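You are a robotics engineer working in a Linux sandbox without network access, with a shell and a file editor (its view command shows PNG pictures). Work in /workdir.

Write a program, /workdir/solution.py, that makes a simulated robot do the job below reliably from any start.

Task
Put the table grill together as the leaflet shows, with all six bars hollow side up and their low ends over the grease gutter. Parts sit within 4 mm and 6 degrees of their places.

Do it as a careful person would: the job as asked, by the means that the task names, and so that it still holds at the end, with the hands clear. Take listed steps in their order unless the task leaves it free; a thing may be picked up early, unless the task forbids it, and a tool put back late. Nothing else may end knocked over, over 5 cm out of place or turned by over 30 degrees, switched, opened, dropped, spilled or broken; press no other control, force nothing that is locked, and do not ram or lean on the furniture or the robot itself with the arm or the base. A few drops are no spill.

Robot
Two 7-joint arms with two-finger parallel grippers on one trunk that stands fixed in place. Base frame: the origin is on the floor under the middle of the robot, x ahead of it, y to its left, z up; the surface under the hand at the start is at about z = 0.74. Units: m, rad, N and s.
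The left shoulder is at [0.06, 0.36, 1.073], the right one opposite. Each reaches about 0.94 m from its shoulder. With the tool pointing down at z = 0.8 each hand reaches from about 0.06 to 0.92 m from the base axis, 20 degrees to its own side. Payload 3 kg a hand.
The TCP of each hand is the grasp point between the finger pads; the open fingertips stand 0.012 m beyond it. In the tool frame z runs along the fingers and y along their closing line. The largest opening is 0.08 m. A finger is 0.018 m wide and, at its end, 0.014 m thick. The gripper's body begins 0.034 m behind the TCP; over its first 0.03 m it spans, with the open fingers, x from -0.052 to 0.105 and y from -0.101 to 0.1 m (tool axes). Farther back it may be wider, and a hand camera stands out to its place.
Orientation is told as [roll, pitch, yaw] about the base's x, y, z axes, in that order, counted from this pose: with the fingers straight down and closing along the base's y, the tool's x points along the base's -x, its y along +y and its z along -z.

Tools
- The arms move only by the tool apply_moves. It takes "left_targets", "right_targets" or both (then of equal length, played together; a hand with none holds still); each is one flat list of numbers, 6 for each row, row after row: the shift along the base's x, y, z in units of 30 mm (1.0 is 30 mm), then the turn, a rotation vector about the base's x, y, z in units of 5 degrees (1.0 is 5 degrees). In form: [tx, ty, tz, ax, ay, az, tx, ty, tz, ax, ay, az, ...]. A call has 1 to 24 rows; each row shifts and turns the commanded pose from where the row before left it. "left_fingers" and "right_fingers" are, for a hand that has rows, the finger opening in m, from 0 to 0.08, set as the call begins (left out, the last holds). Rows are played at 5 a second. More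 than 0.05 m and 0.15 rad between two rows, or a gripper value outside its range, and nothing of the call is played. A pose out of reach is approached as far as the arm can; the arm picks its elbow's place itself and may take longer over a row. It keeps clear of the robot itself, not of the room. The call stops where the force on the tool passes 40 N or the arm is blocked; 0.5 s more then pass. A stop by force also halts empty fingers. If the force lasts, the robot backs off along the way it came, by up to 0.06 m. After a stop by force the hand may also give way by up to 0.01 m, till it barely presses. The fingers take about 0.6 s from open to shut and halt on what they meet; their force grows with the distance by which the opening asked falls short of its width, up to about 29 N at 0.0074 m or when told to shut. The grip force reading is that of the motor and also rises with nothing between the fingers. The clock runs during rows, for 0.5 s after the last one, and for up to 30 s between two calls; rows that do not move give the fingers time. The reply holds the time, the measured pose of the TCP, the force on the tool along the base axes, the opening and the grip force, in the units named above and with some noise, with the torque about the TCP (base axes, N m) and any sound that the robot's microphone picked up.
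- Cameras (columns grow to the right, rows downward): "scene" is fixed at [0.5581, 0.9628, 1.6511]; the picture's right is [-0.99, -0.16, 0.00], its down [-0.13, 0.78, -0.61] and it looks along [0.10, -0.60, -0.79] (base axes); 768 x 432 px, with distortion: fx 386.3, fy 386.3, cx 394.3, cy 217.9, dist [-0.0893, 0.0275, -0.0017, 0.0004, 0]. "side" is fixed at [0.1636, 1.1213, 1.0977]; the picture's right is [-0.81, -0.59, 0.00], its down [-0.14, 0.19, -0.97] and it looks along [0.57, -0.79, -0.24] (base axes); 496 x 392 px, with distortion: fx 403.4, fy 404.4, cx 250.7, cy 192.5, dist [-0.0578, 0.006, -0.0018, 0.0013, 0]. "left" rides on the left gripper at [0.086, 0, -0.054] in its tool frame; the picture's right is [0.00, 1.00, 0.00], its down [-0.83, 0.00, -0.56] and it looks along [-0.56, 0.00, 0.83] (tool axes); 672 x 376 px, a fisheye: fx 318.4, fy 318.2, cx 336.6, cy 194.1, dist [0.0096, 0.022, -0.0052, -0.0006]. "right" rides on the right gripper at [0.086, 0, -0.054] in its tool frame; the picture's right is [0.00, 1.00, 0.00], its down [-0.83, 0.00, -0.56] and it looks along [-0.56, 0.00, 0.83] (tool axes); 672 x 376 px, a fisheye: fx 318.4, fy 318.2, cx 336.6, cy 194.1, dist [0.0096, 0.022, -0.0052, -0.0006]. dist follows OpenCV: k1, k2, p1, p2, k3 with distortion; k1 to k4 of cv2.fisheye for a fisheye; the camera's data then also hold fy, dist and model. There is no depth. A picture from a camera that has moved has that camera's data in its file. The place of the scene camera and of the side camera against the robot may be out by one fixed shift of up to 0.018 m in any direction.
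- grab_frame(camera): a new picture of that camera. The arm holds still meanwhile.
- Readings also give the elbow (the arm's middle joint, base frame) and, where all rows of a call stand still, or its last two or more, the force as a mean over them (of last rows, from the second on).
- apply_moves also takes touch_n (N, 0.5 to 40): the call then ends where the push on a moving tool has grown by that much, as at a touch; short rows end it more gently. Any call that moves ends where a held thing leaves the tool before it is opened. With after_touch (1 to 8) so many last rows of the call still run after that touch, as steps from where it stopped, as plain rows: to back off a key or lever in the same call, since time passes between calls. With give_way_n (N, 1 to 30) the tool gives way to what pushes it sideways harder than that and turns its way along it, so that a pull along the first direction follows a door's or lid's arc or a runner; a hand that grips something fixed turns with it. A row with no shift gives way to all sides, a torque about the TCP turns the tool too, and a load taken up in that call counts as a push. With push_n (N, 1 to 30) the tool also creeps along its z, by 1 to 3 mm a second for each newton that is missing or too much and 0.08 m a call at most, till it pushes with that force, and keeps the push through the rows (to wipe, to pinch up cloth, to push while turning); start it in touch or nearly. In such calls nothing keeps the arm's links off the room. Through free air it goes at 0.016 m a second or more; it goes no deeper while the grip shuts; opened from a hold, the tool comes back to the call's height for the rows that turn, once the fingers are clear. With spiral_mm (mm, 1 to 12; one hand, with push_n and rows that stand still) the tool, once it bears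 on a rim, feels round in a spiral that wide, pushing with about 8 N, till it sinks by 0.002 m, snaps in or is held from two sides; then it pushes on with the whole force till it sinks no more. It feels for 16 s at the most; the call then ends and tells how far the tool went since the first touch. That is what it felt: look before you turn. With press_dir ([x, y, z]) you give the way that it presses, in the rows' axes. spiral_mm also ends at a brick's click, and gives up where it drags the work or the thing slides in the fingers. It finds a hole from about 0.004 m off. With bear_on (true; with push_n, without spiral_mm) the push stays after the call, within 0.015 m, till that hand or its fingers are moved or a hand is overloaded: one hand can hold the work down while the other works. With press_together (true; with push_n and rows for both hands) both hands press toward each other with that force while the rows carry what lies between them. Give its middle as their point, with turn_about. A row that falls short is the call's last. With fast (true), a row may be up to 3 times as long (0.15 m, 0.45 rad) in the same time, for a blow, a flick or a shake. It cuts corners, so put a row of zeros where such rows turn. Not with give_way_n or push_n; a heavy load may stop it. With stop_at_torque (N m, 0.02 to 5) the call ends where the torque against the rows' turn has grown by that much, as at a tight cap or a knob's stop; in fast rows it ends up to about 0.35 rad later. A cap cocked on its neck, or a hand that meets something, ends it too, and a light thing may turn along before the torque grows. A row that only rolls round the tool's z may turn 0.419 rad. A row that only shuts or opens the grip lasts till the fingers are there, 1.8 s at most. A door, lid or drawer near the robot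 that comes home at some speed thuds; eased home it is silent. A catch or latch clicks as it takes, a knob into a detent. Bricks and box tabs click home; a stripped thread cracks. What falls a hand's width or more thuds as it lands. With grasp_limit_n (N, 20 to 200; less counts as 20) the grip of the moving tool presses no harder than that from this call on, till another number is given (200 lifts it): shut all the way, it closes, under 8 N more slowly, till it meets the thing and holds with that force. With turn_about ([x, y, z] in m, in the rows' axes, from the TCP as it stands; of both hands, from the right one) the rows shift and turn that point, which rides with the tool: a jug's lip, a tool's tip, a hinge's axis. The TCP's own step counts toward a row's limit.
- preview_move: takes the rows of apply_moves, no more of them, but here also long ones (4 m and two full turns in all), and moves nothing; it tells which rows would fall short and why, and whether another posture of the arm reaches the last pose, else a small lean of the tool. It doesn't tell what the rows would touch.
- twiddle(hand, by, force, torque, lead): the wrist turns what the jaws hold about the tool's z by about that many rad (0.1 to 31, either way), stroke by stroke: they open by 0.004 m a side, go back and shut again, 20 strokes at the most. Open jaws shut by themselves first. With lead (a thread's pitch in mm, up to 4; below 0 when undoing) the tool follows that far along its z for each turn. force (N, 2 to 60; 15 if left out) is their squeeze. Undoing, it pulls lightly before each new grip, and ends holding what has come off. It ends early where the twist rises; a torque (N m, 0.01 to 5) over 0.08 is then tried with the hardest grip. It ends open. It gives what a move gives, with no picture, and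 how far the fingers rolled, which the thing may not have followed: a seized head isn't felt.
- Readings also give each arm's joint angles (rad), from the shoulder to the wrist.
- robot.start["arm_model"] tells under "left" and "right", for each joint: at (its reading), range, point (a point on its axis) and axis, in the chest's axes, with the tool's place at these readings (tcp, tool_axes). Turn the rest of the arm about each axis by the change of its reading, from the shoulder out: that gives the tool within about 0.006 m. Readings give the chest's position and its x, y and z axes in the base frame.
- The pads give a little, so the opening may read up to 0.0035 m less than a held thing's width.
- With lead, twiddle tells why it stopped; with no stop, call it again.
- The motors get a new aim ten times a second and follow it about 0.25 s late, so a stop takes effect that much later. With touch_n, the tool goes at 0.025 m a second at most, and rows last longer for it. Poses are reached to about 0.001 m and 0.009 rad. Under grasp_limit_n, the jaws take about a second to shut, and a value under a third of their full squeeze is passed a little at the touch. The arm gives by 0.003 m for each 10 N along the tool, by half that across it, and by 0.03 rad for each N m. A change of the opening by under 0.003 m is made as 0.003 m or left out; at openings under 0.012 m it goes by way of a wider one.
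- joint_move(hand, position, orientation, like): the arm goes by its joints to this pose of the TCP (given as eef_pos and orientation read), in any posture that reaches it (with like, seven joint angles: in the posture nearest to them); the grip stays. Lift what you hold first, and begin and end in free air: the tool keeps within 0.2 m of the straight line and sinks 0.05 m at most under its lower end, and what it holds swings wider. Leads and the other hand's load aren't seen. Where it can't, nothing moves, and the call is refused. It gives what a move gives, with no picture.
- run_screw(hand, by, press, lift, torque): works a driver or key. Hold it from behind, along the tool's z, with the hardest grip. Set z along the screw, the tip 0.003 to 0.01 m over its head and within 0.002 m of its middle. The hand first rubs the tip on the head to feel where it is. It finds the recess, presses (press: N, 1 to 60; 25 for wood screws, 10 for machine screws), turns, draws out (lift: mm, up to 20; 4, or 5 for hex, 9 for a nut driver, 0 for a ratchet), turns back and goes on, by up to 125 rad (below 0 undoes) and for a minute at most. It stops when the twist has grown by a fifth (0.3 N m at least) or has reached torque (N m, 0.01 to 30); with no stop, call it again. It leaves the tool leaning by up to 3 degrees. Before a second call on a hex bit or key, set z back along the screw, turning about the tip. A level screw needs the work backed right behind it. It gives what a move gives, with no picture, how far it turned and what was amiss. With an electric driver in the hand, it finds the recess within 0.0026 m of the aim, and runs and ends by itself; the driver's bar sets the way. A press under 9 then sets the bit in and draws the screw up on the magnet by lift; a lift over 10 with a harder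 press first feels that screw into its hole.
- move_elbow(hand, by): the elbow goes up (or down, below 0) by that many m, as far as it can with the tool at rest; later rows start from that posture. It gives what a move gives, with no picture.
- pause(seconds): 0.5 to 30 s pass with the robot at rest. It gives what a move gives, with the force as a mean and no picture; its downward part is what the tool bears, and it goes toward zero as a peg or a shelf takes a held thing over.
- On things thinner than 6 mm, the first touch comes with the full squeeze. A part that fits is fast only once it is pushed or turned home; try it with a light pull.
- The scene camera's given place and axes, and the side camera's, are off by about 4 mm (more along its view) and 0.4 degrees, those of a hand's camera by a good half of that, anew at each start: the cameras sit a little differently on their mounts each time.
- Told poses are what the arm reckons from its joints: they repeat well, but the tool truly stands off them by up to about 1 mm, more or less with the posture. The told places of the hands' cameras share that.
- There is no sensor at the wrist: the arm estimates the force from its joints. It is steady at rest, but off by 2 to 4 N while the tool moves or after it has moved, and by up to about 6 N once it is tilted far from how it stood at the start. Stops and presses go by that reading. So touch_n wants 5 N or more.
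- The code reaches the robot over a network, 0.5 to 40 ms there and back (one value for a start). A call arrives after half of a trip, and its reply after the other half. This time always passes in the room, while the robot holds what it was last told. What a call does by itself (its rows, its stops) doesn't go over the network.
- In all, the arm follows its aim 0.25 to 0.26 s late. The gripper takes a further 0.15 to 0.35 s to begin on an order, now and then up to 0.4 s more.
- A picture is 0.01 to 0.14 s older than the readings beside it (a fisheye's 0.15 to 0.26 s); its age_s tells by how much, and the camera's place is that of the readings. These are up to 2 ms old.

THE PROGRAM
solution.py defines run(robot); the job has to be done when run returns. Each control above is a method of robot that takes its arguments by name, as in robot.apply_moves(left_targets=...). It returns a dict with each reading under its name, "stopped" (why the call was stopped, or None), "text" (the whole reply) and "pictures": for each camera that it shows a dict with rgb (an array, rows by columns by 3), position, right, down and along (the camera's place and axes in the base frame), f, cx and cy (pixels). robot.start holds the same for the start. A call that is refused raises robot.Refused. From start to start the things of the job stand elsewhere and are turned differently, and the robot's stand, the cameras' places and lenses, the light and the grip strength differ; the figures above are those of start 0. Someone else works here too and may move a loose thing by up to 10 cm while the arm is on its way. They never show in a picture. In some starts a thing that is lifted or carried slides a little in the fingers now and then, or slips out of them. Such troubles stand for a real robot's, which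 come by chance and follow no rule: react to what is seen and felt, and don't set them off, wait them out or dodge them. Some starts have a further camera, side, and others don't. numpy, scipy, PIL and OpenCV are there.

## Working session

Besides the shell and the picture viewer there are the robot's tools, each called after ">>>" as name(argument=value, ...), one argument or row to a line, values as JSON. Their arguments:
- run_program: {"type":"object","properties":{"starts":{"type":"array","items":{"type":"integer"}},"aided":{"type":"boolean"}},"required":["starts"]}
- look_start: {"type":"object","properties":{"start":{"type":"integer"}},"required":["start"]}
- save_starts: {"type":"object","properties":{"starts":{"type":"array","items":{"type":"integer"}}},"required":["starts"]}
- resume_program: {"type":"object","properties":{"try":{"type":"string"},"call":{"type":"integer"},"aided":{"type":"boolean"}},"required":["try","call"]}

Start 0 reads:
clock: 0.0
left_eef_pos: [0.5494, 0.3408, 1.0117]
left_orientation: [0.0, 0.0, 0.0]
left_contact_force: [0.0, 0.0, 0.0]
left_wrist_torque: [0.0, 0.0, 0.0]
left_gripper_width: 0.08
left_gripper_force: 0.1
left_joint angles: [0.026, -0.099, 0.012, 2.349, 0.002, 0.89, 0.038]
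left_elbow: [0.1108, 0.3581, 1.396]
right_eef_pos: [0.5156, -0.151, 1.0586]
right_orientation: [0.0, 0.0, 0.0]
right_contact_force: [0.0, 0.0, 0.0]
right_wrist_torque: [0.0, 0.0, 0.0]
right_gripper_width: 0.08
right_gripper_force: 0.1
right_joint angles: [0.328, -0.126, 0.099, 2.248, 0.014, 1.018, 0.419]
right_elbow: [0.0971, -0.3389, 1.397]
chest position: [-0.0001, -0.0001, 1.073]
chest axes: [[1.0, 0.0, 0.0], [0.0, 1.0, 0.0], [0.0, 0.0, 1.0]]
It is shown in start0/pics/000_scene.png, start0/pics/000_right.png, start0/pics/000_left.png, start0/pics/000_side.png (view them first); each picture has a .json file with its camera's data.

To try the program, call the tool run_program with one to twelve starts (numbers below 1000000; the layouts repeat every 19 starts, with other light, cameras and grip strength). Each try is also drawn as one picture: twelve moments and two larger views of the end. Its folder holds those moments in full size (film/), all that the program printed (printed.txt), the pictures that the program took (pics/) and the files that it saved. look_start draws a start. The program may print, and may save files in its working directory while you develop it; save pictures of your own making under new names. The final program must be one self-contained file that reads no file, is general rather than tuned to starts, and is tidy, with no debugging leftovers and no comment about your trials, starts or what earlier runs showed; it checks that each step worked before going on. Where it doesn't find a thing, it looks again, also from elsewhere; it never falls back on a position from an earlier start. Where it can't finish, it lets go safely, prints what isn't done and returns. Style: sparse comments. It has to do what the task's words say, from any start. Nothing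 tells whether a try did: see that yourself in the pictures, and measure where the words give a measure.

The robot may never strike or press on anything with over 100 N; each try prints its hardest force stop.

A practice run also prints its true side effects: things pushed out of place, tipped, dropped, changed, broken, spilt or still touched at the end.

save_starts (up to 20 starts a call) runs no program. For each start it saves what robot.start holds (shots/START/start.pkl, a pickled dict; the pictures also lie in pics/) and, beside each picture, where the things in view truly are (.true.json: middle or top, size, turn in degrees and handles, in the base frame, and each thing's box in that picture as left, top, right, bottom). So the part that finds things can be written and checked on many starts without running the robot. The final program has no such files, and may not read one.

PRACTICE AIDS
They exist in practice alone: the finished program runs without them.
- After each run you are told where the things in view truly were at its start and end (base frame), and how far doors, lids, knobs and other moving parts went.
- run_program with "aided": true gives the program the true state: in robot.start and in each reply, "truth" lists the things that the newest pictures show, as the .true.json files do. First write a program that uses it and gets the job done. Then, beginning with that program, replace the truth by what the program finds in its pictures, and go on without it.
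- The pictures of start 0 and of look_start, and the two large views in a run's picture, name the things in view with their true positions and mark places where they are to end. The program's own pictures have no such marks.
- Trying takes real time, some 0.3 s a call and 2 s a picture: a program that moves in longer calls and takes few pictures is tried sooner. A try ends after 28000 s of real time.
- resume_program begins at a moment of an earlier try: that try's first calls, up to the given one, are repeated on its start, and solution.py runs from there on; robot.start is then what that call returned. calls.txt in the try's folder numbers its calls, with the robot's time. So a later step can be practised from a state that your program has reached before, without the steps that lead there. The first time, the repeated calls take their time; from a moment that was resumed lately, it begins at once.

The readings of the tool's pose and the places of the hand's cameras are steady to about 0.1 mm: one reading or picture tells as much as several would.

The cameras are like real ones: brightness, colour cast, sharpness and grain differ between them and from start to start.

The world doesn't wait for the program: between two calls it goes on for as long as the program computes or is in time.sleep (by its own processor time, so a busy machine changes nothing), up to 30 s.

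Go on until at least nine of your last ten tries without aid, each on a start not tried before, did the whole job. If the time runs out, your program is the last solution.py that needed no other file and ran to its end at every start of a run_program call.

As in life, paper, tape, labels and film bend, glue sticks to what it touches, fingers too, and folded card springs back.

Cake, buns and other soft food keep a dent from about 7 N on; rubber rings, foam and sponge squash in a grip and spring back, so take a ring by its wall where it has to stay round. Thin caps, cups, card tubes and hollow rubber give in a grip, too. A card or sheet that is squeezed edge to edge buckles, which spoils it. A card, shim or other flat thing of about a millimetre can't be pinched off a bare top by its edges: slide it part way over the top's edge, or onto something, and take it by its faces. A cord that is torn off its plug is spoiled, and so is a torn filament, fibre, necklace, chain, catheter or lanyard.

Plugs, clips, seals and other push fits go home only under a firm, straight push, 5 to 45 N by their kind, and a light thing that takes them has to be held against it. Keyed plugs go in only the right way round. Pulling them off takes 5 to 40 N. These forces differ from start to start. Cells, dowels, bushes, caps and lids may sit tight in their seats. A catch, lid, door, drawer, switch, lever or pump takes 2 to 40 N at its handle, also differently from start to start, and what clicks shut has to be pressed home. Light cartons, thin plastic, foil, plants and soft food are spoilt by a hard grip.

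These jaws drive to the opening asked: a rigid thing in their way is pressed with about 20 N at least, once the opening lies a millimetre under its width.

```bash
cd /workdir && ls -laR . | head -60 && nproc && free -g && python3 -c "import cv2, scipy, numpy; print(cv2.__version__, scipy.__version__, numpy.__version__)"; python3 --version
```

```text
.:
total 16
drwxr-xr-x  4 agent agent 4096 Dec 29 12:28 .
drwxr-xr-x 22 root  root  4096 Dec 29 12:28 ..
drwxr-xr-x  2 agent agent 4096 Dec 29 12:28 pics
drwxr-xr-x  3 agent agent 4096 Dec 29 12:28 start0

./pics:
total 8
drwxr-xr-x 2 agent agent 4096 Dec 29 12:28 .
drwxr-xr-x 4 agent agent 4096 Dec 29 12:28 ..

./start0:
total 12
drwxr-xr-x 3 agent agent 4096 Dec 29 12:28 .
drwxr-xr-x 4 agent agent 4096 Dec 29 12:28 ..
drwxr-xr-x 2 agent agent 4096 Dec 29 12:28 pics

./start0/pics:
total 1552
drwxr-xr-x 2 agent agent   4096 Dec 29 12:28 .
drwxr-xr-x 3 agent agent   4096 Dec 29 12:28 ..
-rw-r--r-- 1 agent agent    271 Jan  1  1970 000_left.json
-rw-r--r-- 1 agent agent 383411 Jan  1  1970 000_left.png
-rw-r--r-- 1 agent agent    273 Jan  1  1970 000_right.json
-rw-r--r-- 1 agent agent 358919 Jan  1  1970 000_right.png
-rw-r--r-- 1 agent agent    277 Jan  1  1970 000_scene.json
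-rw-r--r-- 1 agent agent 491987 Jan  1  1970 000_scene.png
-rw-r--r-- 1 agent agent    277 Jan  1  1970 000_side.json
-rw-r--r-- 1 agent agent 320730 Jan  1  1970 000_side.png
2
               total        used        free      shared  buff/cache   available
Mem:               3           0           3           0           0           3
Swap:              0           0           0
4.12.0 1.16.1 2.3.5
Python 3.13.15
```

View /workdir/start0/pics/000_scene.png

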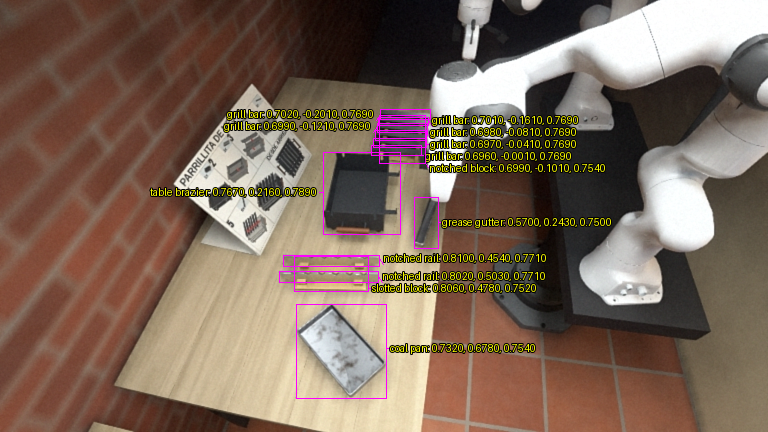

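View /workdir/start0/pics/000_right.png

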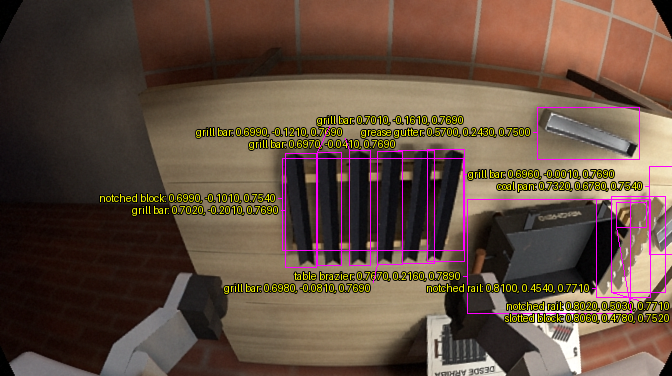

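View /workdir/start0/pics/000_left.png

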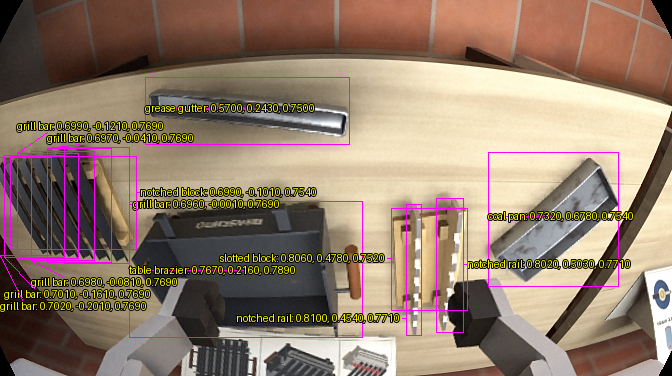

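View /workdir/start0/pics/000_side.png

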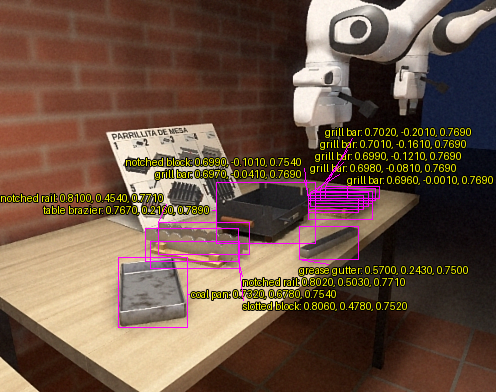

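>>> save_starts(
  starts=[0,1,2,3,4,5,6,7,8,9,10,11,12,13,14,15,16,17,18],
)

```text
shots/0: start.pkl, pics/000_scene.true.json, pics/000_right.true.json, pics/000_left.true.json, pics/000_side.true.json
shots/1: start.pkl, pics/000_scene.true.json, pics/000_right.true.json, pics/000_left.true.json, pics/000_side.true.json
shots/2: start.pkl, pics/000_scene.true.json, pics/000_right.true.json, pics/000_left.true.json, pics/000_side.true.json
shots/3: start.pkl, pics/000_scene.true.json, pics/000_right.true.json, pics/000_left.true.json, pics/000_side.true.json
shots/4: start.pkl, pics/000_scene.true.json, pics/000_right.true.json, pics/000_left.true.json, pics/000_side.true.json
shots/5: start.pkl, pics/000_scene.true.json, pics/000_right.true.json, pics/000_left.true.json, pics/000_side.true.json
shots/6: start.pkl, pics/000_scene.true.json, pics/000_right.true.json, pics/000_left.true.json, pics/000_side.true.json
shots/7: start.pkl, pics/000_scene.true.json, pics/000_right.true.json, pics/000_left.true.json, pics/000_side.true.json
shots/8: start.pkl, pics/000_scene.true.json, pics/000_right.true.json, pics/000_left.true.json, pics/000_side.true.json
shots/9: start.pkl, pics/000_scene.true.json, pics/000_right.true.json, pics/000_left.true.json, pics/000_side.true.json
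shots/10: start.pkl, pics/000_scene.true.json, pics/000_right.true.json, pics/000_left.true.json, pics/000_side.true.json
shots/11: start.pkl, pics/000_scene.true.json, pics/000_right.true.json, pics/000_left.true.json, pics/000_side.true.json
shots/12: start.pkl, pics/000_scene.true.json, pics/000_right.true.json, pics/000_left.true.json, pics/000_side.true.json
shots/13: start.pkl, pics/000_scene.true.json, pics/000_right.true.json, pics/000_left.true.json, pics/000_side.true.json
shots/14: start.pkl, pics/000_scene.true.json, pics/000_right.true.json, pics/000_left.true.json, pics/000_side.true.json
shots/15: start.pkl, pics/000_scene.true.json, pics/000_right.true.json, pics/000_left.true.json, pics/000_side.true.json
shots/16: start.pkl, pics/000_scene.true.json, pics/000_right.true.json, pics/000_left.true.json, pics/000_side.true.json
shots/17: start.pkl, pics/000_scene.true.json, pics/000_right.true.json, pics/000_left.true.json, pics/000_side.true.json
shots/18: start.pkl, pics/000_scene.true.json, pics/000_right.true.json, pics/000_left.true.json, pics/000_side.true.json
```

```bash
cd /workdir && cat start0/pics/*.json; ls -R shots | head -40
```

```text
{"position": [0.4649, 0.3415, 1.0664], "right": [0.0016, 1.0, 0.0005], "down": [0.8259, -0.0016, 0.5637], "along": [0.5637, -0.0004, -0.8259], "f": 318.4, "cx": 336.6, "cy": 194.1, "fy": 318.2, "dist": [0.0096, 0.022, -0.0052, -0.0006], "model": "fisheye", "age_s": 0.22}{"position": [0.4306, -0.1513, 1.1126], "right": [0.0015, 1.0, 0.0003], "down": [0.8259, -0.0014, 0.5638], "along": [0.5638, -0.0007, -0.8259], "f": 318.4, "cx": 336.6, "cy": 194.1, "fy": 318.2, "dist": [0.0096, 0.022, -0.0052, -0.0006], "model": "fisheye", "age_s": 0.233}{"position": [0.5581, 0.9628, 1.6511], "right": [-0.9867, -0.1625, 0.0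], "down": [-0.1286, 0.7811, -0.611], "along": [0.0993, -0.6029, -0.7916], "f": 386.3, "cx": 394.3, "cy": 217.9, "fy": 386.3, "dist": [-0.0893, 0.0275, -0.0017, 0.0004, 0], "model": "radial", "age_s": 0.096}{"position": [0.1636, 1.1213, 1.0977], "right": [-0.8084, -0.5887, 0.0], "down": [-0.1401, 0.1923, -0.9713], "along": [0.5718, -0.7851, -0.2379], "f": 403.4, "cx": 250.7, "cy": 192.5, "fy": 404.4, "dist": [-0.0578, 0.006, -0.0018, 0.0013, 0], "model": "radial", "age_s": 0.043}shots:
0
1
10
11
12
13
14
15
16
17
18
2
3
4
5
6
7
8
9

shots/0:
pics
start.pkl

shots/0/pics:
000_left.json
000_left.png
000_left.true.json
000_right.json
000_right.png
000_right.true.json
000_scene.json
000_scene.png
000_scene.true.json
000_side.json
000_side.png
000_side.true.json

shots/1:
```

```bash
cd /workdir && cat shots/0/pics/000_scene.true.json; python3 -c "
import pickle
s=pickle.load(open('shots/0/start.pkl','rb'))
for k,v in s.items():
    if k=='pictures':
        for c,p in v.items():
            print(c,{a:(b if a!='rgb' else b.shape) for a,b in p.items()})
    else: print(k,repr(v)[:3000])
"
```

```text
{"time_s": 0.0, "things": [{"name": "table brazier", "centre": [0.767, 0.216, 0.789], "size": [0.308, 0.202, 0.098], "yaw": -84.0, "tilt": 0, "foot_top_z": [0.74, 0.838], "box": [323, 152, 400, 234]}, {"name": "coal pan", "centre": [0.732, 0.678, 0.754], "size": [0.204, 0.11, 0.028], "yaw": 143.0, "tilt": 0, "foot_top_z": [0.74, 0.768], "box": [296, 304, 386, 398]}, {"name": "grease gutter", "centre": [0.57, 0.243, 0.75], "size": [0.22, 0.028, 0.02], "yaw": -99.0, "tilt": 0, "foot_top_z": [0.74, 0.76], "box": [414, 197, 438, 248]}, {"name": "notched rail", "centre": [0.802, 0.503, 0.771], "size": [0.256, 0.006, 0.042], "yaw": 9.0, "tilt": 0, "foot_top_z": [0.75, 0.792], "box":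 [279, 271, 378, 282]}, {"name": "notched rail", "centre": [0.81, 0.454, 0.771], "size": [0.256, 0.006, 0.042], "yaw": 9.0, "tilt": 0, "foot_top_z": [0.75, 0.792], "box": [283, 255, 379, 266]}, {"name": "grill bar", "centre": [0.696, -0.001, 0.769], "size": [0.024, 0.19, 0.016], "yaw": -88.0, "tilt": 0, "foot_top_z": [0.761, 0.776], "box": [371, 145, 421, 155]}, {"name": "grill bar", "centre": [0.697, -0.041, 0.769], "size": [0.024, 0.19, 0.016], "yaw": -88.0, "tilt": 0, "foot_top_z": [0.761, 0.776], "box": [373, 138, 426, 147]}, {"name": "grill bar", "centre": [0.698, -0.081, 0.769], "size": [0.024, 0.19, 0.016], "yaw": -88.0, "tilt": 0, "foot_top_z": [0.761, 0.776], "box": [375, 130, 426, 140]}, {"name": "grill bar", "centre": [0.699, -0.121, 0.769], "size": [0.024, 0.19, 0.016], "yaw": -88.0, "tilt": 0, "foot_top_z": [0.761, 0.776], "box": [377, 123, 427, 132]}, {"name": "grill bar", "centre": [0.701, -0.161, 0.769], "size": [0.024, 0.19, 0.016], "yaw": -88.0, "tilt": 0, "foot_top_z": [0.761, 0.776], "box": [378, 117, 428, 125]}, {"name": "grill bar", "centre": [0.702, -0.201, 0.769], "size": [0.024, 0.19, 0.016], "yaw": -88.0, "tilt": 0, "foot_top_z": [0.761, 0.776], "box": [380, 109, 430, 119]}, {"name": "notched block", "centre": [0.699, -0.101, 0.754], "size": [0.24, 0.14, 0.028], "yaw": -88.0, "tilt": 0, "foot_top_z": [0.74, 0.768], "box": [379, 115, 425, 163]}, {"name": "slotted block", "centre": [0.806, 0.478, 0.752], "size": [0.1, 0.19, 0.024], "yaw": -81.0, "tilt": 0, "foot_top_z": [0.74, 0.764], "box": [294, 256, 368, 291]}]}stopped None
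text 'clock: 0.0\nleft_eef_pos: [0.5494, 0.3408, 1.0117]\nleft_orientation: [0.0, 0.0, 0.0]\nleft_contact_force: [0.0, 0.0, 0.0]\nleft_wrist_torque: [0.0, 0.0, 0.0]\nleft_gripper_width: 0.08\nleft_gripper_force: 0.1\nleft_joint angles: [0.026, -0.099, 0.012, 2.349, 0.002, 0.89, 0.038]\nleft_elbow: [0.1108, 0.3581, 1.396]\nright_eef_pos: [0.5156, -0.151, 1.0586]\nright_orientation: [0.0, 0.0, 0.0]\nright_contact_force: [0.0, 0.0, 0.0]\nright_wrist_torque: [0.0, 0.0, 0.0]\nright_gripper_width: 0.08\nright_gripper_force: 0.1\nright_joint angles: [0.328, -0.126, 0.099, 2.248, 0.014, 1.018, 0.419]\nright_elbow: [0.0971, -0.3389, 1.397]\nchest position: [-0.0001, -0.0001, 1.073]\nchest axes: [[1.0, 0.0, 0.0], [0.0, 1.0, 0.0], [0.0, 0.0, 1.0]]'
clock 0.0
left_eef_pos [0.5494, 0.3408, 1.0117]
left_orientation [0.0, 0.0, 0.0]
left_contact_force [0.0, 0.0, 0.0]
left_wrist_torque [0.0, 0.0, 0.0]
left_gripper_width 0.08
left_gripper_force 0.1
left_joint angles [0.026, -0.099, 0.012, 2.349, 0.002, 0.89, 0.038]
left_elbow [0.1108, 0.3581, 1.396]
right_eef_pos [0.5156, -0.151, 1.0586]
right_orientation [0.0, 0.0, 0.0]
right_contact_force [0.0, 0.0, 0.0]
right_wrist_torque [0.0, 0.0, 0.0]
right_gripper_width 0.08
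right_gripper_force 0.1
right_joint angles [0.328, -0.126, 0.099, 2.248, 0.014, 1.018, 0.419]
right_elbow [0.0971, -0.3389, 1.397]
chest position [-0.0001, -0.0001, 1.073]
chest axes [[1.0, 0.0, 0.0], [0.0, 1.0, 0.0], [0.0, 0.0, 1.0]]
scene {'position': array([0.5581, 0.9628, 1.6511]), 'right': array([-0.9867, -0.1625,  0.    ]), 'down': array([-0.1286,  0.7811, -0.611 ]), 'along': array([ 0.0993, -0.6029, -0.7916]), 'f': 386.3, 'cx': 394.3, 'cy': 217.9, 'fy': 386.3, 'dist': array([-0.0893,  0.0275, -0.0017,  0.0004,  0.    ]), 'model': 'radial', 'age_s': 0.096, 'rgb': (432, 768, 3)}
right {'position': array([ 0.4306, -0.1513,  1.1126]), 'right': array([1.5e-03, 1.0e+00, 3.0e-04]), 'down': array([ 0.8259, -0.0014,  0.5638]), 'along': array([ 5.638e-01, -7.000e-04, -8.259e-01]), 'f': 318.4, 'cx': 336.6, 'cy': 194.1, 'fy': 318.2, 'dist': array([ 0.0096,  0.022 , -0.0052, -0.0006]), 'model': 'fisheye', 'age_s': 0.233, 'rgb': (376, 672, 3)}
left {'position': array([0.4649, 0.3415, 1.0664]), 'right': array([1.6e-03, 1.0e+00, 5.0e-04]), 'down': array([ 0.8259, -0.0016,  0.5637]), 'along': array([ 5.637e-01, -4.000e-04, -8.259e-01]), 'f': 318.4, 'cx': 336.6, 'cy': 194.1, 'fy': 318.2, 'dist': array([ 0.0096,  0.022 , -0.0052, -0.0006]), 'model': 'fisheye', 'age_s': 0.22, 'rgb': (376, 672, 3)}
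side {'position': array([0.1636, 1.1213, 1.0977]), 'right': array([-0.8084, -0.5887,  0.    ]), 'down': array([-0.1401,  0.1923, -0.9713]), 'along': array([ 0.5718, -0.7851, -0.2379]), 'f': 403.4, 'cx': 250.7, 'cy': 192.5, 'fy': 404.4, 'dist': array([-0.0578,  0.006 , -0.0018,  0.0013,  0.    ]), 'model': 'radial', 'age_s': 0.043, 'rgb': (392, 496, 3)}
arm_model {'left': {'at': [0.02688, -0.09861, 0.01187, 2.34869, 0.00087, 0.89082, 0.0384], 'range': [[-2.86234, 2.86234], [-1.72788, 1.72788], [-2.86234, 2.86234], [0.10472, 3.03687], [-2.86234, 2.86234], [-0.57596, 3.12414], [-3.64774, 2.07694]], 'point': [[0.06, 0.36, 0.0], [0.06, 0.36, 0.0], [0.0289, 0.3608, 0.3145], [0.1109, 0.3577, 0.3226], [0.4613, 0.3443, 0.1455], [0.4613, 0.3443, 0.1455], [0.5493, 0.341, 0.0386]], 'axis': [[0.0, 0.0, -1.0], [0.0268, 0.9996, 0.0], [0.0985, -0.0026, -0.9951], [0.0387, 0.9993, 0.0012], [-0.7775, 0.0294, 0.6282], [0.0381, 0.9993, 0.0004], [-0.0007, -0.0004, 1.0]], 'slides': [False, False, False, False, False, False, False], 'tcp': [0.5493, 0.341, -0.0614], 'tool_axes': [[-1.0, -0.0002, -0.0007], [-0.0002, 1.0, 0.0004], [0.0007, 0.0004, -1.0]]}, 'right': {'at': [0.32777, -0.12497, 0.09966, 2.24746, 0.01431, 1.0177, 0.41905], 'range': [[-2.86234, 2.86234], [-1.72788, 1.72788], [-2.86234, 2.86234], [0.10472, 3.03687], [-2.86234, 2.86234], [-0.57596, 3.12414], [-3.64774, 2.07694]], 'point': [[0.06, -0.36, 0.0], [0.06, -0.36, 0.0], [0.0227, -0.3727, 0.3135], [0.0972, -0.3387, 0.3238], [0.4349, -0.187, 0.1926], [0.4349, -0.187, 0.1926], [0.5153, -0.1511, 0.0856]], 'axis': [[0.0, 0.0, 1.0], [-0.3219, 0.9468, 0.0], [-0.118, -0.0401, 0.9922], [-0.4138, 0.9103, -0.0124], [0.7777, 0.3464, -0.5246], [-0.407, 0.9134, -0.0002], [0.0008, 0.0001, -1.0]], 'slides': [False, False, False, False, False, False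, False], 'tcp': [0.5154, -0.1511, -0.0144], 'tool_axes': [[-1.0, -0.0001, -0.0008], [-0.0001, 1.0, 0.0001], [0.0008, 0.0001, -1.0]]}}
```

View /workdir/shots/0/pics/000_scene.png

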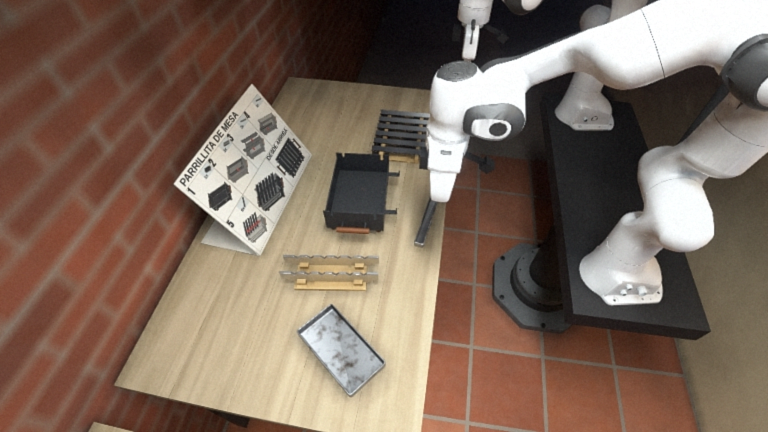

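```bash
cd /workdir && mkdir -p dev && cat > dev/overview.py <<'E'
import json,glob,pickle,numpy as np,cv2
for s in range(19):
    th={}
    st=pickle.load(open(f'shots/{s}/start.pkl','rb'))
    best=None
    for f in glob.glob(f'shots/{s}/pics/*.true.json'):
        t=json.load(open(f))['things']
        if best is None or len(t)>len(best): best=t
    print('start',s,'L',st['left_eef_pos'],st['left_orientation'],'R',st['right_eef_pos'],st['right_orientation'],'scene',st['scene']['position'],st['scene']['rgb'].shape,'side' in st, 'chest',st['chest position'])
    for t in best:
        print('    ',t['name'],t['centre'],t['size'],t['yaw'],t['tilt'],t['foot_top_z'],{k:v for k,v in t.items() if k not in('name','centre','size','yaw','tilt','foot_top_z','box')} or '')
E
python3 dev/overview.py > dev/overview.txt; head -c 22000 dev/overview.txt
```

```text
Traceback (most recent call last):
  File "/workdir/dev/overview.py", line 9, in <module>
    print('start',s,'L',st['left_eef_pos'],st['left_orientation'],'R',st['right_eef_pos'],st['right_orientation'],'scene',st['scene']['position'],st['scene']['rgb'].shape,'side' in st, 'chest',st['chest position'])
                                                                                                                          ~~^^^^^^^^^
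KeyError: 'scene'
```

```bash
cd /workdir && cat > dev/overview.py <<'E'
import json,glob,pickle,numpy as np,cv2
for s in range(19):
    th={}
    st=pickle.load(open(f'shots/{s}/start.pkl','rb'))
    best=None
    for f in glob.glob(f'shots/{s}/pics/*.true.json'):
        t=json.load(open(f))['things']
        if best is None or len(t)>len(best): best=t
    P=st['pictures']
    print('start',s,'L',st['left_eef_pos'],'R',st['right_eef_pos'],'scene',P['scene']['position'],P['scene']['rgb'].shape,'side' in P, P['left']['rgb'].shape, P['left']['f'])
    nb=0
    for t in best:
        if t['name']=='grill bar':
            nb+=1
            if nb>1: continue
        print('    ',t['name'],t['centre'],t['size'],t['yaw'],t['tilt'],t['foot_top_z'],{k:v for k,v in t.items() if k not in('name','centre','size','yaw','tilt','foot_top_z','box')} or '')
    print('     bars',[(t['yaw'],t['tilt'],t['centre'][2]) for t in best if t['name']=='grill bar'])
E
python3 dev/overview.py > dev/overview.txt; cat dev/overview.txt
```

```text
start 0 L [0.5494, 0.3408, 1.0117] R [0.5156, -0.151, 1.0586] scene [0.5581 0.9628 1.6511] (432, 768, 3) True (376, 672, 3) 318.4
     table brazier [0.767, 0.216, 0.789] [0.308, 0.202, 0.098] -84.0 0 [0.74, 0.838] 
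     coal pan [0.732, 0.678, 0.754] [0.204, 0.11, 0.028] 143.0 0 [0.74, 0.768] 
     grease gutter [0.57, 0.243, 0.75] [0.22, 0.028, 0.02] -99.0 0 [0.74, 0.76] 
     notched rail [0.802, 0.503, 0.771] [0.256, 0.006, 0.042] 9.0 0 [0.75, 0.792] 
     notched rail [0.81, 0.454, 0.771] [0.256, 0.006, 0.042] 9.0 0 [0.75, 0.792] 
     grill bar [0.696, -0.001, 0.769] [0.024, 0.19, 0.016] -88.0 0 [0.761, 0.776] 
     notched block [0.699, -0.101, 0.754] [0.24, 0.14, 0.028] -88.0 0 [0.74, 0.768] 
     slotted block [0.806, 0.478, 0.752] [0.1, 0.19, 0.024] -81.0 0 [0.74, 0.764] 
     bars [(-88.0, 0, 0.769), (-88.0, 0, 0.769), (-88.0, 0, 0.769), (-88.0, 0, 0.769), (-88.0, 0, 0.769), (-88.0, 0, 0.769)]
start 1 L [0.505, 0.235, 1.1098] R [0.5103, -0.1476, 1.0391] scene [ 0.4947 -0.6098  1.9531] (432, 768, 3) True (376, 672, 3) 318.4
     table brazier [0.752, 0.23, 0.789] [0.308, 0.202, 0.098] -174.0 0 [0.74, 0.838] 
     coal pan [0.796, 0.633, 0.754] [0.204, 0.11, 0.028] -105.0 0 [0.74, 0.768] 
     grease gutter [0.732, 0.046, 0.75] [0.22, 0.028, 0.02] -179.0 0 [0.74, 0.76] 
     notched rail [0.737, 0.452, 0.771] [0.256, 0.006, 0.042] 1.0 0 [0.75, 0.792] 
     notched rail [0.738, 0.402, 0.771] [0.256, 0.006, 0.042] 1.0 0 [0.75, 0.792] 
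     grill bar [0.83, -0.066, 0.769] [0.024, 0.19, 0.016] -88.0 0 [0.761, 0.776] 
     notched block [0.833, -0.166, 0.754] [0.24, 0.14, 0.028] -88.0 0 [0.74, 0.768] 
     bars [(-88.0, 0, 0.769), (-88.0, 0, 0.769), (-88.0, 0, 0.769), (-88.0, 0, 0.769), (-88.0, 0, 0.769), (-88.0, 0, 0.769)]
start 2 L [0.5333, 0.1988, 1.0697] R [0.6136, -0.2818, 1.0572] scene [-0.105   1.1445  1.5874] (432, 768, 3) True (376, 672, 3) 318.4
     table brazier [0.748, 0.165, 0.789] [0.308, 0.202, 0.098] -93.0 0 [0.74, 0.838] 
     coal pan [0.729, 0.659, 0.754] [0.204, 0.11, 0.028] 50.0 0 [0.74, 0.768] 
     grease gutter [0.603, -0.017, 0.75] [0.22, 0.028, 0.02] 88.0 0 [0.74, 0.76] 
     notched rail [0.811, 0.451, 0.771] [0.256, 0.006, 0.042] 11.0 0 [0.75, 0.792] 
     notched rail [0.82, 0.402, 0.771] [0.256, 0.006, 0.042] 11.0 0 [0.75, 0.792] 
     grill bar [0.765, -0.034, 0.769] [0.024, 0.19, 0.016] -88.0 0 [0.761, 0.776] 
     notched block [0.768, -0.134, 0.754] [0.24, 0.14, 0.028] -88.0 0 [0.74, 0.768] 
     bars [(-88.0, 0, 0.769), (-88.0, 0, 0.769), (-88.0, 0, 0.769), (-88.0, 0, 0.769), (-88.0, 0, 0.769), (-88.0, 0, 0.769)]
start 3 L [0.616, 0.2566, 1.0116] R [0.4924, -0.2013, 1.0095] scene [ 0.6007 -0.468   1.6694] (432, 768, 3) True (376, 672, 3) 318.4
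     table brazier [0.75, 0.168, 0.789] [0.308, 0.202, 0.098] -92.0 0 [0.74, 0.838] 
     coal pan [0.723, 0.635, 0.754] [0.204, 0.11, 0.028] 68.0 0 [0.74, 0.768] 
     grease gutter [0.592, 0.066, 0.75] [0.22, 0.028, 0.02] -100.0 0 [0.74, 0.76] 
     notched rail [0.805, 0.444, 0.771] [0.256, 0.006, 0.042] -2.0 0 [0.75, 0.792] 
     notched rail [0.803, 0.394, 0.771] [0.256, 0.006, 0.042] -2.0 0 [0.75, 0.792] 
     grill bar [0.84, -0.076, 0.769] [0.024, 0.19, 0.016] -120.0 0 [0.761, 0.776] 
     slotted block [0.804, 0.419, 0.752] [0.1, 0.19, 0.024] -92.0 0 [0.74, 0.764] 
     notched block [0.79, -0.163, 0.754] [0.24, 0.14, 0.028] -120.0 0 [0.74, 0.768] 
     bars [(-120.0, 0, 0.769), (-120.0, 0, 0.769), (-120.0, 0, 0.769), (-120.0, 0, 0.769), (-120.0, 0, 0.769), (-120.0, 0, 0.769)]
start 4 L [0.5162, 0.3175, 1.1099] R [0.6256, -0.1452, 1.0751] scene [0.2211 0.9242 1.5003] (432, 768, 3) True (376, 672, 3) 318.4
     table brazier [0.778, 0.216, 0.789] [0.308, 0.202, 0.098] -87.0 0 [0.74, 0.838] 
     coal pan [0.781, 0.685, 0.754] [0.204, 0.11, 0.028] 149.0 0 [0.74, 0.768] 
     grease gutter [0.634, 0.341, 0.75] [0.22, 0.028, 0.02] -92.0 0 [0.74, 0.76] 
     notched rail [0.779, 0.533, 0.771] [0.256, 0.006, 0.042] -1.0 0 [0.75, 0.792] 
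     notched rail [0.778, 0.483, 0.771] [0.256, 0.006, 0.042] -1.0 0 [0.75, 0.792] 
     grill bar [0.685, -0.012, 0.769] [0.024, 0.19, 0.016] -68.0 0 [0.761, 0.776] 
     notched block [0.723, -0.104, 0.754] [0.24, 0.14, 0.028] -68.0 0 [0.74, 0.768] 
     bars [(-68.0, 0, 0.769), (-68.0, 0, 0.769), (-68.0, 0, 0.769), (-68.0, 0, 0.769), (-68.0, 0, 0.769), (-68.0, 0, 0.769)]
start 5 L [0.5372, 0.1847, 1.0625] R [0.4674, -0.2407, 1.1066] scene [1.1516 0.8421 1.9511] (432, 768, 3) True (376, 672, 3) 318.4
     table brazier [0.843, 0.012, 0.789] [0.308, 0.202, 0.098] -92.0 0 [0.74, 0.838] 
     coal pan [0.84, 0.482, 0.754] [0.204, 0.11, 0.028] 8.0 0 [0.74, 0.768] 
     grease gutter [0.638, 0.007, 0.75] [0.22, 0.028, 0.02] 84.0 0 [0.74, 0.76] 
     notched rail [0.794, 0.298, 0.771] [0.256, 0.006, 0.042] 8.0 0 [0.75, 0.792] 
     notched rail [0.8, 0.249, 0.771] [0.256, 0.006, 0.042] 8.0 0 [0.75, 0.792] 
     grill bar [0.786, -0.204, 0.769] [0.024, 0.19, 0.016] -89.0 0 [0.761, 0.776] 
     slotted block [0.797, 0.273, 0.752] [0.1, 0.19, 0.024] -82.0 0 [0.74, 0.764] 
     bars [(-89.0, 0, 0.769), (-89.0, 0, 0.769), (-89.0, 0, 0.769), (-89.0, 0, 0.769), (-89.0, 0, 0.769), (-89.0, 0, 0.769)]
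start 6 L [0.5506, 0.2223, 1.0398] R [0.6005, -0.2504, 1.0588] scene [1.028  0.7619 1.66  ] (432, 768, 3) True (376, 672, 3) 318.4
     table brazier [0.789, 0.171, 0.789] [0.308, 0.202, 0.098] -89.0 0 [0.74, 0.838] 
     coal pan [0.681, 0.626, 0.754] [0.204, 0.11, 0.028] -92.0 0 [0.74, 0.768] 
     grease gutter [0.622, 0.167, 0.75] [0.22, 0.028, 0.02] -78.0 0 [0.74, 0.76] 
     notched rail [0.708, 0.441, 0.771] [0.256, 0.006, 0.042] 5.0 0 [0.75, 0.792] 
     notched rail [0.712, 0.391, 0.771] [0.256, 0.006, 0.042] 5.0 0 [0.75, 0.792] 
     grill bar [0.665, -0.055, 0.769] [0.024, 0.19, 0.016] -78.0 0 [0.761, 0.776] 
     notched block [0.686, -0.153, 0.754] [0.24, 0.14, 0.028] -78.0 0 [0.74, 0.768] 
     slotted block [0.71, 0.416, 0.752] [0.1, 0.19, 0.024] -85.0 0 [0.74, 0.764] 
     bars [(-78.0, 0, 0.769), (-78.0, 0, 0.769), (-78.0, 0, 0.769), (-78.0, 0, 0.769), (-78.0, 0, 0.769), (-78.0, 0, 0.769)]
start 7 L [0.4887, 0.2199, 1.0733] R [0.4979, -0.1567, 1.0434] scene [ 0.5935 -0.5911  1.5604] (432, 768, 3) True (376, 672, 3) 318.4
     table brazier [0.899, 0.104, 0.789] [0.308, 0.202, 0.098] -93.0 0 [0.74, 0.838] 
     coal pan [0.833, 0.521, 0.754] [0.204, 0.11, 0.028] 164.0 0 [0.74, 0.768] 
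     grease gutter [0.684, 0.273, 0.75] [0.22, 0.028, 0.02] -99.0 0 [0.74, 0.76] 
     notched rail [0.864, 0.37, 0.771] [0.256, 0.006, 0.042] -4.0 0 [0.75, 0.792] 
     notched rail [0.861, 0.32, 0.771] [0.256, 0.006, 0.042] -4.0 0 [0.75, 0.792] 
     grill bar [0.773, -0.115, 0.769] [0.024, 0.19, 0.016] -98.0 0 [0.761, 0.776] 
     notched block [0.759, -0.214, 0.754] [0.24, 0.14, 0.028] -98.0 0 [0.74, 0.768] 
     bars [(-98.0, 0, 0.769), (-98.0, 0, 0.769), (-98.0, 0, 0.769), (-98.0, 0, 0.769), (-98.0, 0, 0.769), (-98.0, 0, 0.769)]
start 8 L [0.584, 0.3695, 1.0595] R [0.4091, -0.5932, 1.1011] scene [ 0.4057 -0.8001  1.6796] (432, 768, 3) True (376, 672, 3) 318.4
     table brazier [0.781, 0.201, 0.789] [0.308, 0.202, 0.098] 0.0 0 [0.74, 0.838] 
     coal pan [0.662, 0.708, 0.754] [0.204, 0.11, 0.028] -67.0 0 [0.74, 0.768] 
     grease gutter [0.711, 0.34, 0.75] [0.22, 0.028, 0.02] -4.0 0 [0.74, 0.76] 
     notched rail [0.785, 0.512, 0.771] [0.256, 0.006, 0.042] 4.0 0 [0.75, 0.792] 
     notched rail [0.788, 0.462, 0.771] [0.256, 0.006, 0.042] 4.0 0 [0.75, 0.792] 
     grill bar [0.639, -0.035, 0.769] [0.024, 0.19, 0.016] -56.0 0 [0.761, 0.776] 
     slotted block [0.786, 0.487, 0.752] [0.1, 0.19, 0.024] -86.0 0 [0.74, 0.764] 
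     bars [(-56.0, 0, 0.769), (-56.0, 0, 0.769), (-56.0, 0, 0.769), (-56.0, 0, 0.769), (-56.0, 0, 0.769), (-56.0, 0, 0.769)]
start 9 L [0.5342, 0.1532, 1.067] R [0.566, -0.3047, 1.0787] scene [0.6281 0.8428 1.5955] (432, 768, 3) True (376, 672, 3) 318.4
     table brazier [0.813, 0.06, 0.789] [0.308, 0.202, 0.098] -85.0 0 [0.74, 0.838] 
     coal pan [0.749, 0.505, 0.754] [0.204, 0.11, 0.028] 57.0 0 [0.74, 0.768] 
     grease gutter [0.623, 0.169, 0.75] [0.22, 0.028, 0.02] -86.0 0 [0.74, 0.76] 
     notched rail [0.821, 0.329, 0.771] [0.256, 0.006, 0.042] 6.0 0 [0.75, 0.792] 
     notched rail [0.827, 0.279, 0.771] [0.256, 0.006, 0.042] 6.0 0 [0.75, 0.792] 
     grill bar [0.742, -0.182, 0.769] [0.024, 0.19, 0.016] -95.0 0 [0.761, 0.776] 
     notched block [0.733, -0.281, 0.754] [0.24, 0.14, 0.028] -95.0 0 [0.74, 0.768] 
     bars [(-95.0, 0, 0.769), (-95.0, 0, 0.769), (-95.0, 0, 0.769), (-95.0, 0, 0.769), (-95.0, 0, 0.769), (-95.0, 0, 0.769)]
start 10 L [0.5814, 0.3413, 1.1007] R [0.5134, -0.1136, 1.089] scene [ 1.1663 -0.2276  1.7149] (432, 768, 3) True (376, 672, 3) 318.4
     table brazier [0.823, 0.221, 0.789] [0.308, 0.202, 0.098] 80.0 0 [0.74, 0.838] 
     coal pan [0.765, 0.692, 0.754] [0.204, 0.11, 0.028] 153.0 0 [0.74, 0.768] 
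     grease gutter [0.646, 0.213, 0.75] [0.22, 0.028, 0.02] -92.0 0 [0.74, 0.76] 
     notched rail [0.751, 0.51, 0.771] [0.256, 0.006, 0.042] 3.0 0 [0.75, 0.792] 
     notched rail [0.753, 0.46, 0.771] [0.256, 0.006, 0.042] 3.0 0 [0.75, 0.792] 
     grill bar [0.791, -0.05, 0.769] [0.024, 0.19, 0.016] -120.0 0 [0.761, 0.776] 
     notched block [0.741, -0.136, 0.754] [0.24, 0.14, 0.028] -120.0 0 [0.74, 0.768] 
     slotted block [0.752, 0.485, 0.752] [0.1, 0.19, 0.024] -87.0 0 [0.74, 0.764] 
     bars [(-120.0, 0, 0.769), (-120.0, 0, 0.769), (-120.0, 0, 0.769), (-120.0, 0, 0.769), (-120.0, 0, 0.769), (-120.0, 0, 0.769)]
start 11 L [0.5376, 0.2178, 1.0781] R [0.4928, -0.2134, 1.1105] scene [ 0.5881 -0.6565  1.62  ] (432, 768, 3) True (376, 672, 3) 318.4
     table brazier [0.737, 0.09, 0.789] [0.308, 0.202, 0.098] -90.0 0 [0.74, 0.838] 
     coal pan [0.755, 0.532, 0.754] [0.204, 0.11, 0.028] 10.0 0 [0.74, 0.768] 
     grease gutter [0.578, 0.156, 0.75] [0.22, 0.028, 0.02] -101.0 0 [0.74, 0.76] 
     notched rail [0.723, 0.372, 0.771] [0.256, 0.006, 0.042] -5.0 0 [0.75, 0.792] 
     notched rail [0.719, 0.322, 0.771] [0.256, 0.006, 0.042] -5.0 0 [0.75, 0.792] 
     grill bar [0.826, -0.196, 0.769] [0.024, 0.19, 0.016] -123.0 0 [0.761, 0.776] 
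     slotted block [0.721, 0.347, 0.752] [0.1, 0.19, 0.024] -95.0 0 [0.74, 0.764] 
     bars [(-123.0, 0, 0.769), (-123.0, 0, 0.769), (-123.0, 0, 0.769), (-123.0, 0, 0.769), (-123.0, 0, 0.769), (-123.0, 0, 0.769)]
start 12 L [0.6241, 0.287, 1.0669] R [0.5251, -0.1208, 1.0561] scene [0.3207 0.9306 1.6812] (432, 768, 3) True (376, 672, 3) 318.4
     table brazier [0.803, 0.229, 0.789] [0.308, 0.202, 0.098] -93.0 0 [0.74, 0.838] 
     coal pan [0.846, 0.674, 0.754] [0.204, 0.11, 0.028] 50.0 0 [0.74, 0.768] 
     grease gutter [0.574, -0.094, 0.75] [0.22, 0.028, 0.02] -85.0 0 [0.74, 0.76] 
     notched rail [0.674, 0.48, 0.771] [0.256, 0.006, 0.042] 2.0 0 [0.75, 0.792] 
     notched rail [0.675, 0.43, 0.771] [0.256, 0.006, 0.042] 2.0 0 [0.75, 0.792] 
     grill bar [0.721, 0.017, 0.769] [0.024, 0.19, 0.016] -86.0 0 [0.761, 0.776] 
     slotted block [0.674, 0.455, 0.752] [0.1, 0.19, 0.024] -88.0 0 [0.74, 0.764] 
     notched block [0.727, -0.082, 0.754] [0.24, 0.14, 0.028] -86.0 0 [0.74, 0.768] 
     bars [(-86.0, 0, 0.769), (-86.0, 0, 0.769), (-86.0, 0, 0.769), (-86.0, 0, 0.769), (-86.0, 0, 0.769), (-86.0, 0, 0.769)]
start 13 L [0.6261, 0.2068, 1.02] R [0.5596, -0.2494, 1.1113] scene [0.3226 0.8715 1.5729] (432, 768, 3) True (376, 672, 3) 318.4
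     table brazier [0.818, 0.103, 0.789] [0.308, 0.202, 0.098] -87.0 0 [0.74, 0.838] 
     coal pan [0.717, 0.582, 0.754] [0.204, 0.11, 0.028] 70.0 0 [0.74, 0.768] 
     grease gutter [0.569, 0.17, 0.75] [0.22, 0.028, 0.02] -92.0 0 [0.74, 0.76] 
     notched rail [0.781, 0.374, 0.771] [0.256, 0.006, 0.042] 9.0 0 [0.75, 0.792] 
     notched rail [0.789, 0.325, 0.771] [0.256, 0.006, 0.042] 9.0 0 [0.75, 0.792] 
     grill bar [0.62, -0.106, 0.769] [0.024, 0.19, 0.016] -78.0 0 [0.761, 0.776] 
     slotted block [0.785, 0.349, 0.752] [0.1, 0.19, 0.024] -81.0 0 [0.74, 0.764] 
     notched block [0.64, -0.204, 0.754] [0.24, 0.14, 0.028] -78.0 0 [0.74, 0.768] 
     bars [(-78.0, 0, 0.769), (-78.0, 0, 0.769), (-78.0, 0, 0.769), (-78.0, 0, 0.769), (-78.0, 0, 0.769), (-78.0, 0, 0.769)]
start 14 L [0.4792, 0.2522, 1.0329] R [0.4839, -0.2069, 1.0156] scene [ 1.0598 -0.4243  1.6162] (432, 768, 3) True (376, 672, 3) 318.4
     table brazier [0.743, 0.167, 0.789] [0.308, 0.202, 0.098] -95.0 0 [0.74, 0.838] 
     coal pan [0.788, 0.637, 0.754] [0.204, 0.11, 0.028] 116.0 0 [0.74, 0.768] 
     grease gutter [0.569, 0.191, 0.75] [0.22, 0.028, 0.02] -93.0 0 [0.74, 0.76] 
     notched rail [0.69, 0.423, 0.771] [0.256, 0.006, 0.042] 2.0 0 [0.75, 0.792] 
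     notched rail [0.691, 0.373, 0.771] [0.256, 0.006, 0.042] 2.0 0 [0.75, 0.792] 
     grill bar [0.701, -0.059, 0.769] [0.024, 0.19, 0.016] -112.0 0 [0.761, 0.776] 
     notched block [0.664, -0.152, 0.754] [0.24, 0.14, 0.028] -112.0 0 [0.74, 0.768] 
     slotted block [0.691, 0.398, 0.752] [0.1, 0.19, 0.024] -88.0 0 [0.74, 0.764] 
     bars [(-112.0, 0, 0.769), (-112.0, 0, 0.769), (-112.0, 0, 0.769), (-112.0, 0, 0.769), (-112.0, 0, 0.769), (-112.0, 0, 0.769)]
start 15 L [0.5651, 0.3207, 1.1158] R [0.5927, -0.1405, 1.0248] scene [0.5091 0.8604 1.7228] (432, 768, 3) True (376, 672, 3) 318.4
     table brazier [0.768, 0.149, 0.789] [0.308, 0.202, 0.098] -179.0 0 [0.74, 0.838] 
     coal pan [0.715, 0.683, 0.754] [0.204, 0.11, 0.028] -110.0 0 [0.74, 0.768] 
     grease gutter [0.665, 0.321, 0.75] [0.22, 0.028, 0.02] -168.0 0 [0.74, 0.76] 
     notched rail [0.666, 0.49, 0.771] [0.256, 0.006, 0.042] 1.0 0 [0.75, 0.792] 
     notched rail [0.667, 0.44, 0.771] [0.256, 0.006, 0.042] 1.0 0 [0.75, 0.792] 
     grill bar [0.731, -0.021, 0.769] [0.024, 0.19, 0.016] -71.0 0 [0.761, 0.776] 
     notched block [0.763, -0.115, 0.754] [0.24, 0.14, 0.028] -71.0 0 [0.74, 0.768] 
     slotted block [0.667, 0.465, 0.752] [0.1, 0.19, 0.024] -89.0 0 [0.74, 0.764] 
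     bars [(-71.0, 0, 0.769), (-71.0, 0, 0.769), (-71.0, 0, 0.769), (-71.0, 0, 0.769), (-71.0, 0, 0.769), (-71.0, 0, 0.769)]
start 16 L [0.5324, 0.3455, 1.0892] R [0.5661, -0.1818, 1.0586] scene [0.0091 0.8017 1.4312] (432, 768, 3) True (376, 672, 3) 318.4
     table brazier [0.809, 0.235, 0.789] [0.308, 0.202, 0.098] -87.0 0 [0.74, 0.838] 
     coal pan [0.776, 0.673, 0.754] [0.204, 0.11, 0.028] -128.0 0 [0.74, 0.768] 
     grease gutter [0.628, 0.2, 0.75] [0.22, 0.028, 0.02] 113.0 0 [0.74, 0.76] 
     notched rail [0.756, 0.506, 0.771] [0.256, 0.006, 0.042] -6.0 0 [0.75, 0.792] 
     notched rail [0.751, 0.456, 0.771] [0.256, 0.006, 0.042] -6.0 0 [0.75, 0.792] 
     grill bar [0.694, 0.019, 0.769] [0.024, 0.19, 0.016] -90.0 0 [0.761, 0.776] 
     notched block [0.694, -0.081, 0.754] [0.24, 0.14, 0.028] -90.0 0 [0.74, 0.768] 
     slotted block [0.754, 0.481, 0.752] [0.1, 0.19, 0.024] -96.0 0 [0.74, 0.764] 
     bars [(-90.0, 0, 0.769), (-90.0, 0, 0.769), (-90.0, 0, 0.769), (-90.0, 0, 0.769), (-90.0, 0, 0.769), (-90.0, 0, 0.769)]
start 17 L [0.6381, 0.1708, 1.0941] R [0.5149, -0.2151, 1.0249] scene [0.0895 0.7465 1.4916] (432, 768, 3) True (376, 672, 3) 318.4
     table brazier [0.769, 0.052, 0.789] [0.308, 0.202, 0.098] -92.0 0 [0.74, 0.838] 
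     coal pan [0.765, 0.523, 0.754] [0.204, 0.11, 0.028] 100.0 0 [0.74, 0.768] 
     grease gutter [0.581, 0.12, 0.75] [0.22, 0.028, 0.02] 95.0 0 [0.74, 0.76] 
     notched rail [0.803, 0.313, 0.771] [0.256, 0.006, 0.042] 3.0 0 [0.75, 0.792] 
     notched rail [0.805, 0.263, 0.771] [0.256, 0.006, 0.042] 3.0 0 [0.75, 0.792] 
     grill bar [0.758, -0.184, 0.769] [0.024, 0.19, 0.016] -98.0 0 [0.761, 0.776] 
     notched block [0.745, -0.283, 0.754] [0.24, 0.14, 0.028] -98.0 0 [0.74, 0.768] 
     slotted block [0.804, 0.288, 0.752] [0.1, 0.19, 0.024] -87.0 0 [0.74, 0.764] 
     bars [(-98.0, 0, 0.769), (-98.0, 0, 0.769), (-98.0, 0, 0.769), (-98.0, 0, 0.769), (-98.0, 0, 0.769), (-98.0, 0, 0.769)]
start 18 L [0.5498, 0.2111, 1.0712] R [0.5604, -0.3113, 1.1142] scene [0.514  0.8546 1.5525] (432, 768, 3) True (376, 672, 3) 318.4
     table brazier [0.813, 0.073, 0.789] [0.308, 0.202, 0.098] -102.0 0 [0.74, 0.838] 
     coal pan [0.852, 0.469, 0.754] [0.204, 0.11, 0.028] 21.0 0 [0.74, 0.768] 
     grease gutter [0.639, 0.054, 0.75] [0.22, 0.028, 0.02] 83.0 0 [0.74, 0.76] 
     notched rail [0.74, 0.34, 0.771] [0.256, 0.006, 0.042] 0.0 0 [0.75, 0.792] 
     notched rail [0.74, 0.29, 0.771] [0.256, 0.006, 0.042] 0.0 0 [0.75, 0.792] 
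     grill bar [0.806, -0.187, 0.769] [0.024, 0.19, 0.016] -116.0 0 [0.761, 0.776] 
     slotted block [0.74, 0.315, 0.752] [0.1, 0.19, 0.024] -90.0 0 [0.74, 0.764] 
     notched block [0.762, -0.277, 0.754] [0.24, 0.14, 0.028] -116.0 0 [0.74, 0.768] 
     bars [(-116.0, 0, 0.769), (-116.0, 0, 0.769), (-116.0, 0, 0.769), (-116.0, 0, 0.769), (-116.0, 0, 0.769), (-116.0, 0, 0.769)]
```

```bash
cd /workdir && cat > dev/mont.py <<'E'
import cv2,numpy as np,sys
def mont(files,cols,out,scale=1.0,labels=None):
    ims=[cv2.imread(f) if isinstance(f,str) else f for f in files]
    ims=[cv2.resize(i,None,fx=scale,fy=scale,interpolation=cv2.INTER_AREA if scale<1 else cv2.INTER_CUBIC) for i in ims]
    h=max(i.shape[0] for i in ims);w=max(i.shape[1] for i in ims)
    rows=(len(ims)+cols-1)//cols
    M=np.zeros((rows*h,cols*w,3),np.uint8)
    for k,i in enumerate(ims):
        r,c=divmod(k,cols);M[r*h:r*h+i.shape[0],c*w:c*w+i.shape[1]]=i
        if labels: cv2.putText(M,str(labels[k]),(c*w+5,r*h+20),0,0.6,(0,255,255),2)
    cv2.imwrite(out,M)
E
cd dev && python3 -c "
from mont import *
mont([f'../shots/{s}/pics/000_scene.png' for s in range(1,10)],3,'m1.png',0.85,list(range(1,10)))
mont([f'../shots/{s}/pics/000_scene.png' for s in range(10,19)],3,'m2.png',0.85,list(range(10,19)))
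"
```

```text
(no output)
```

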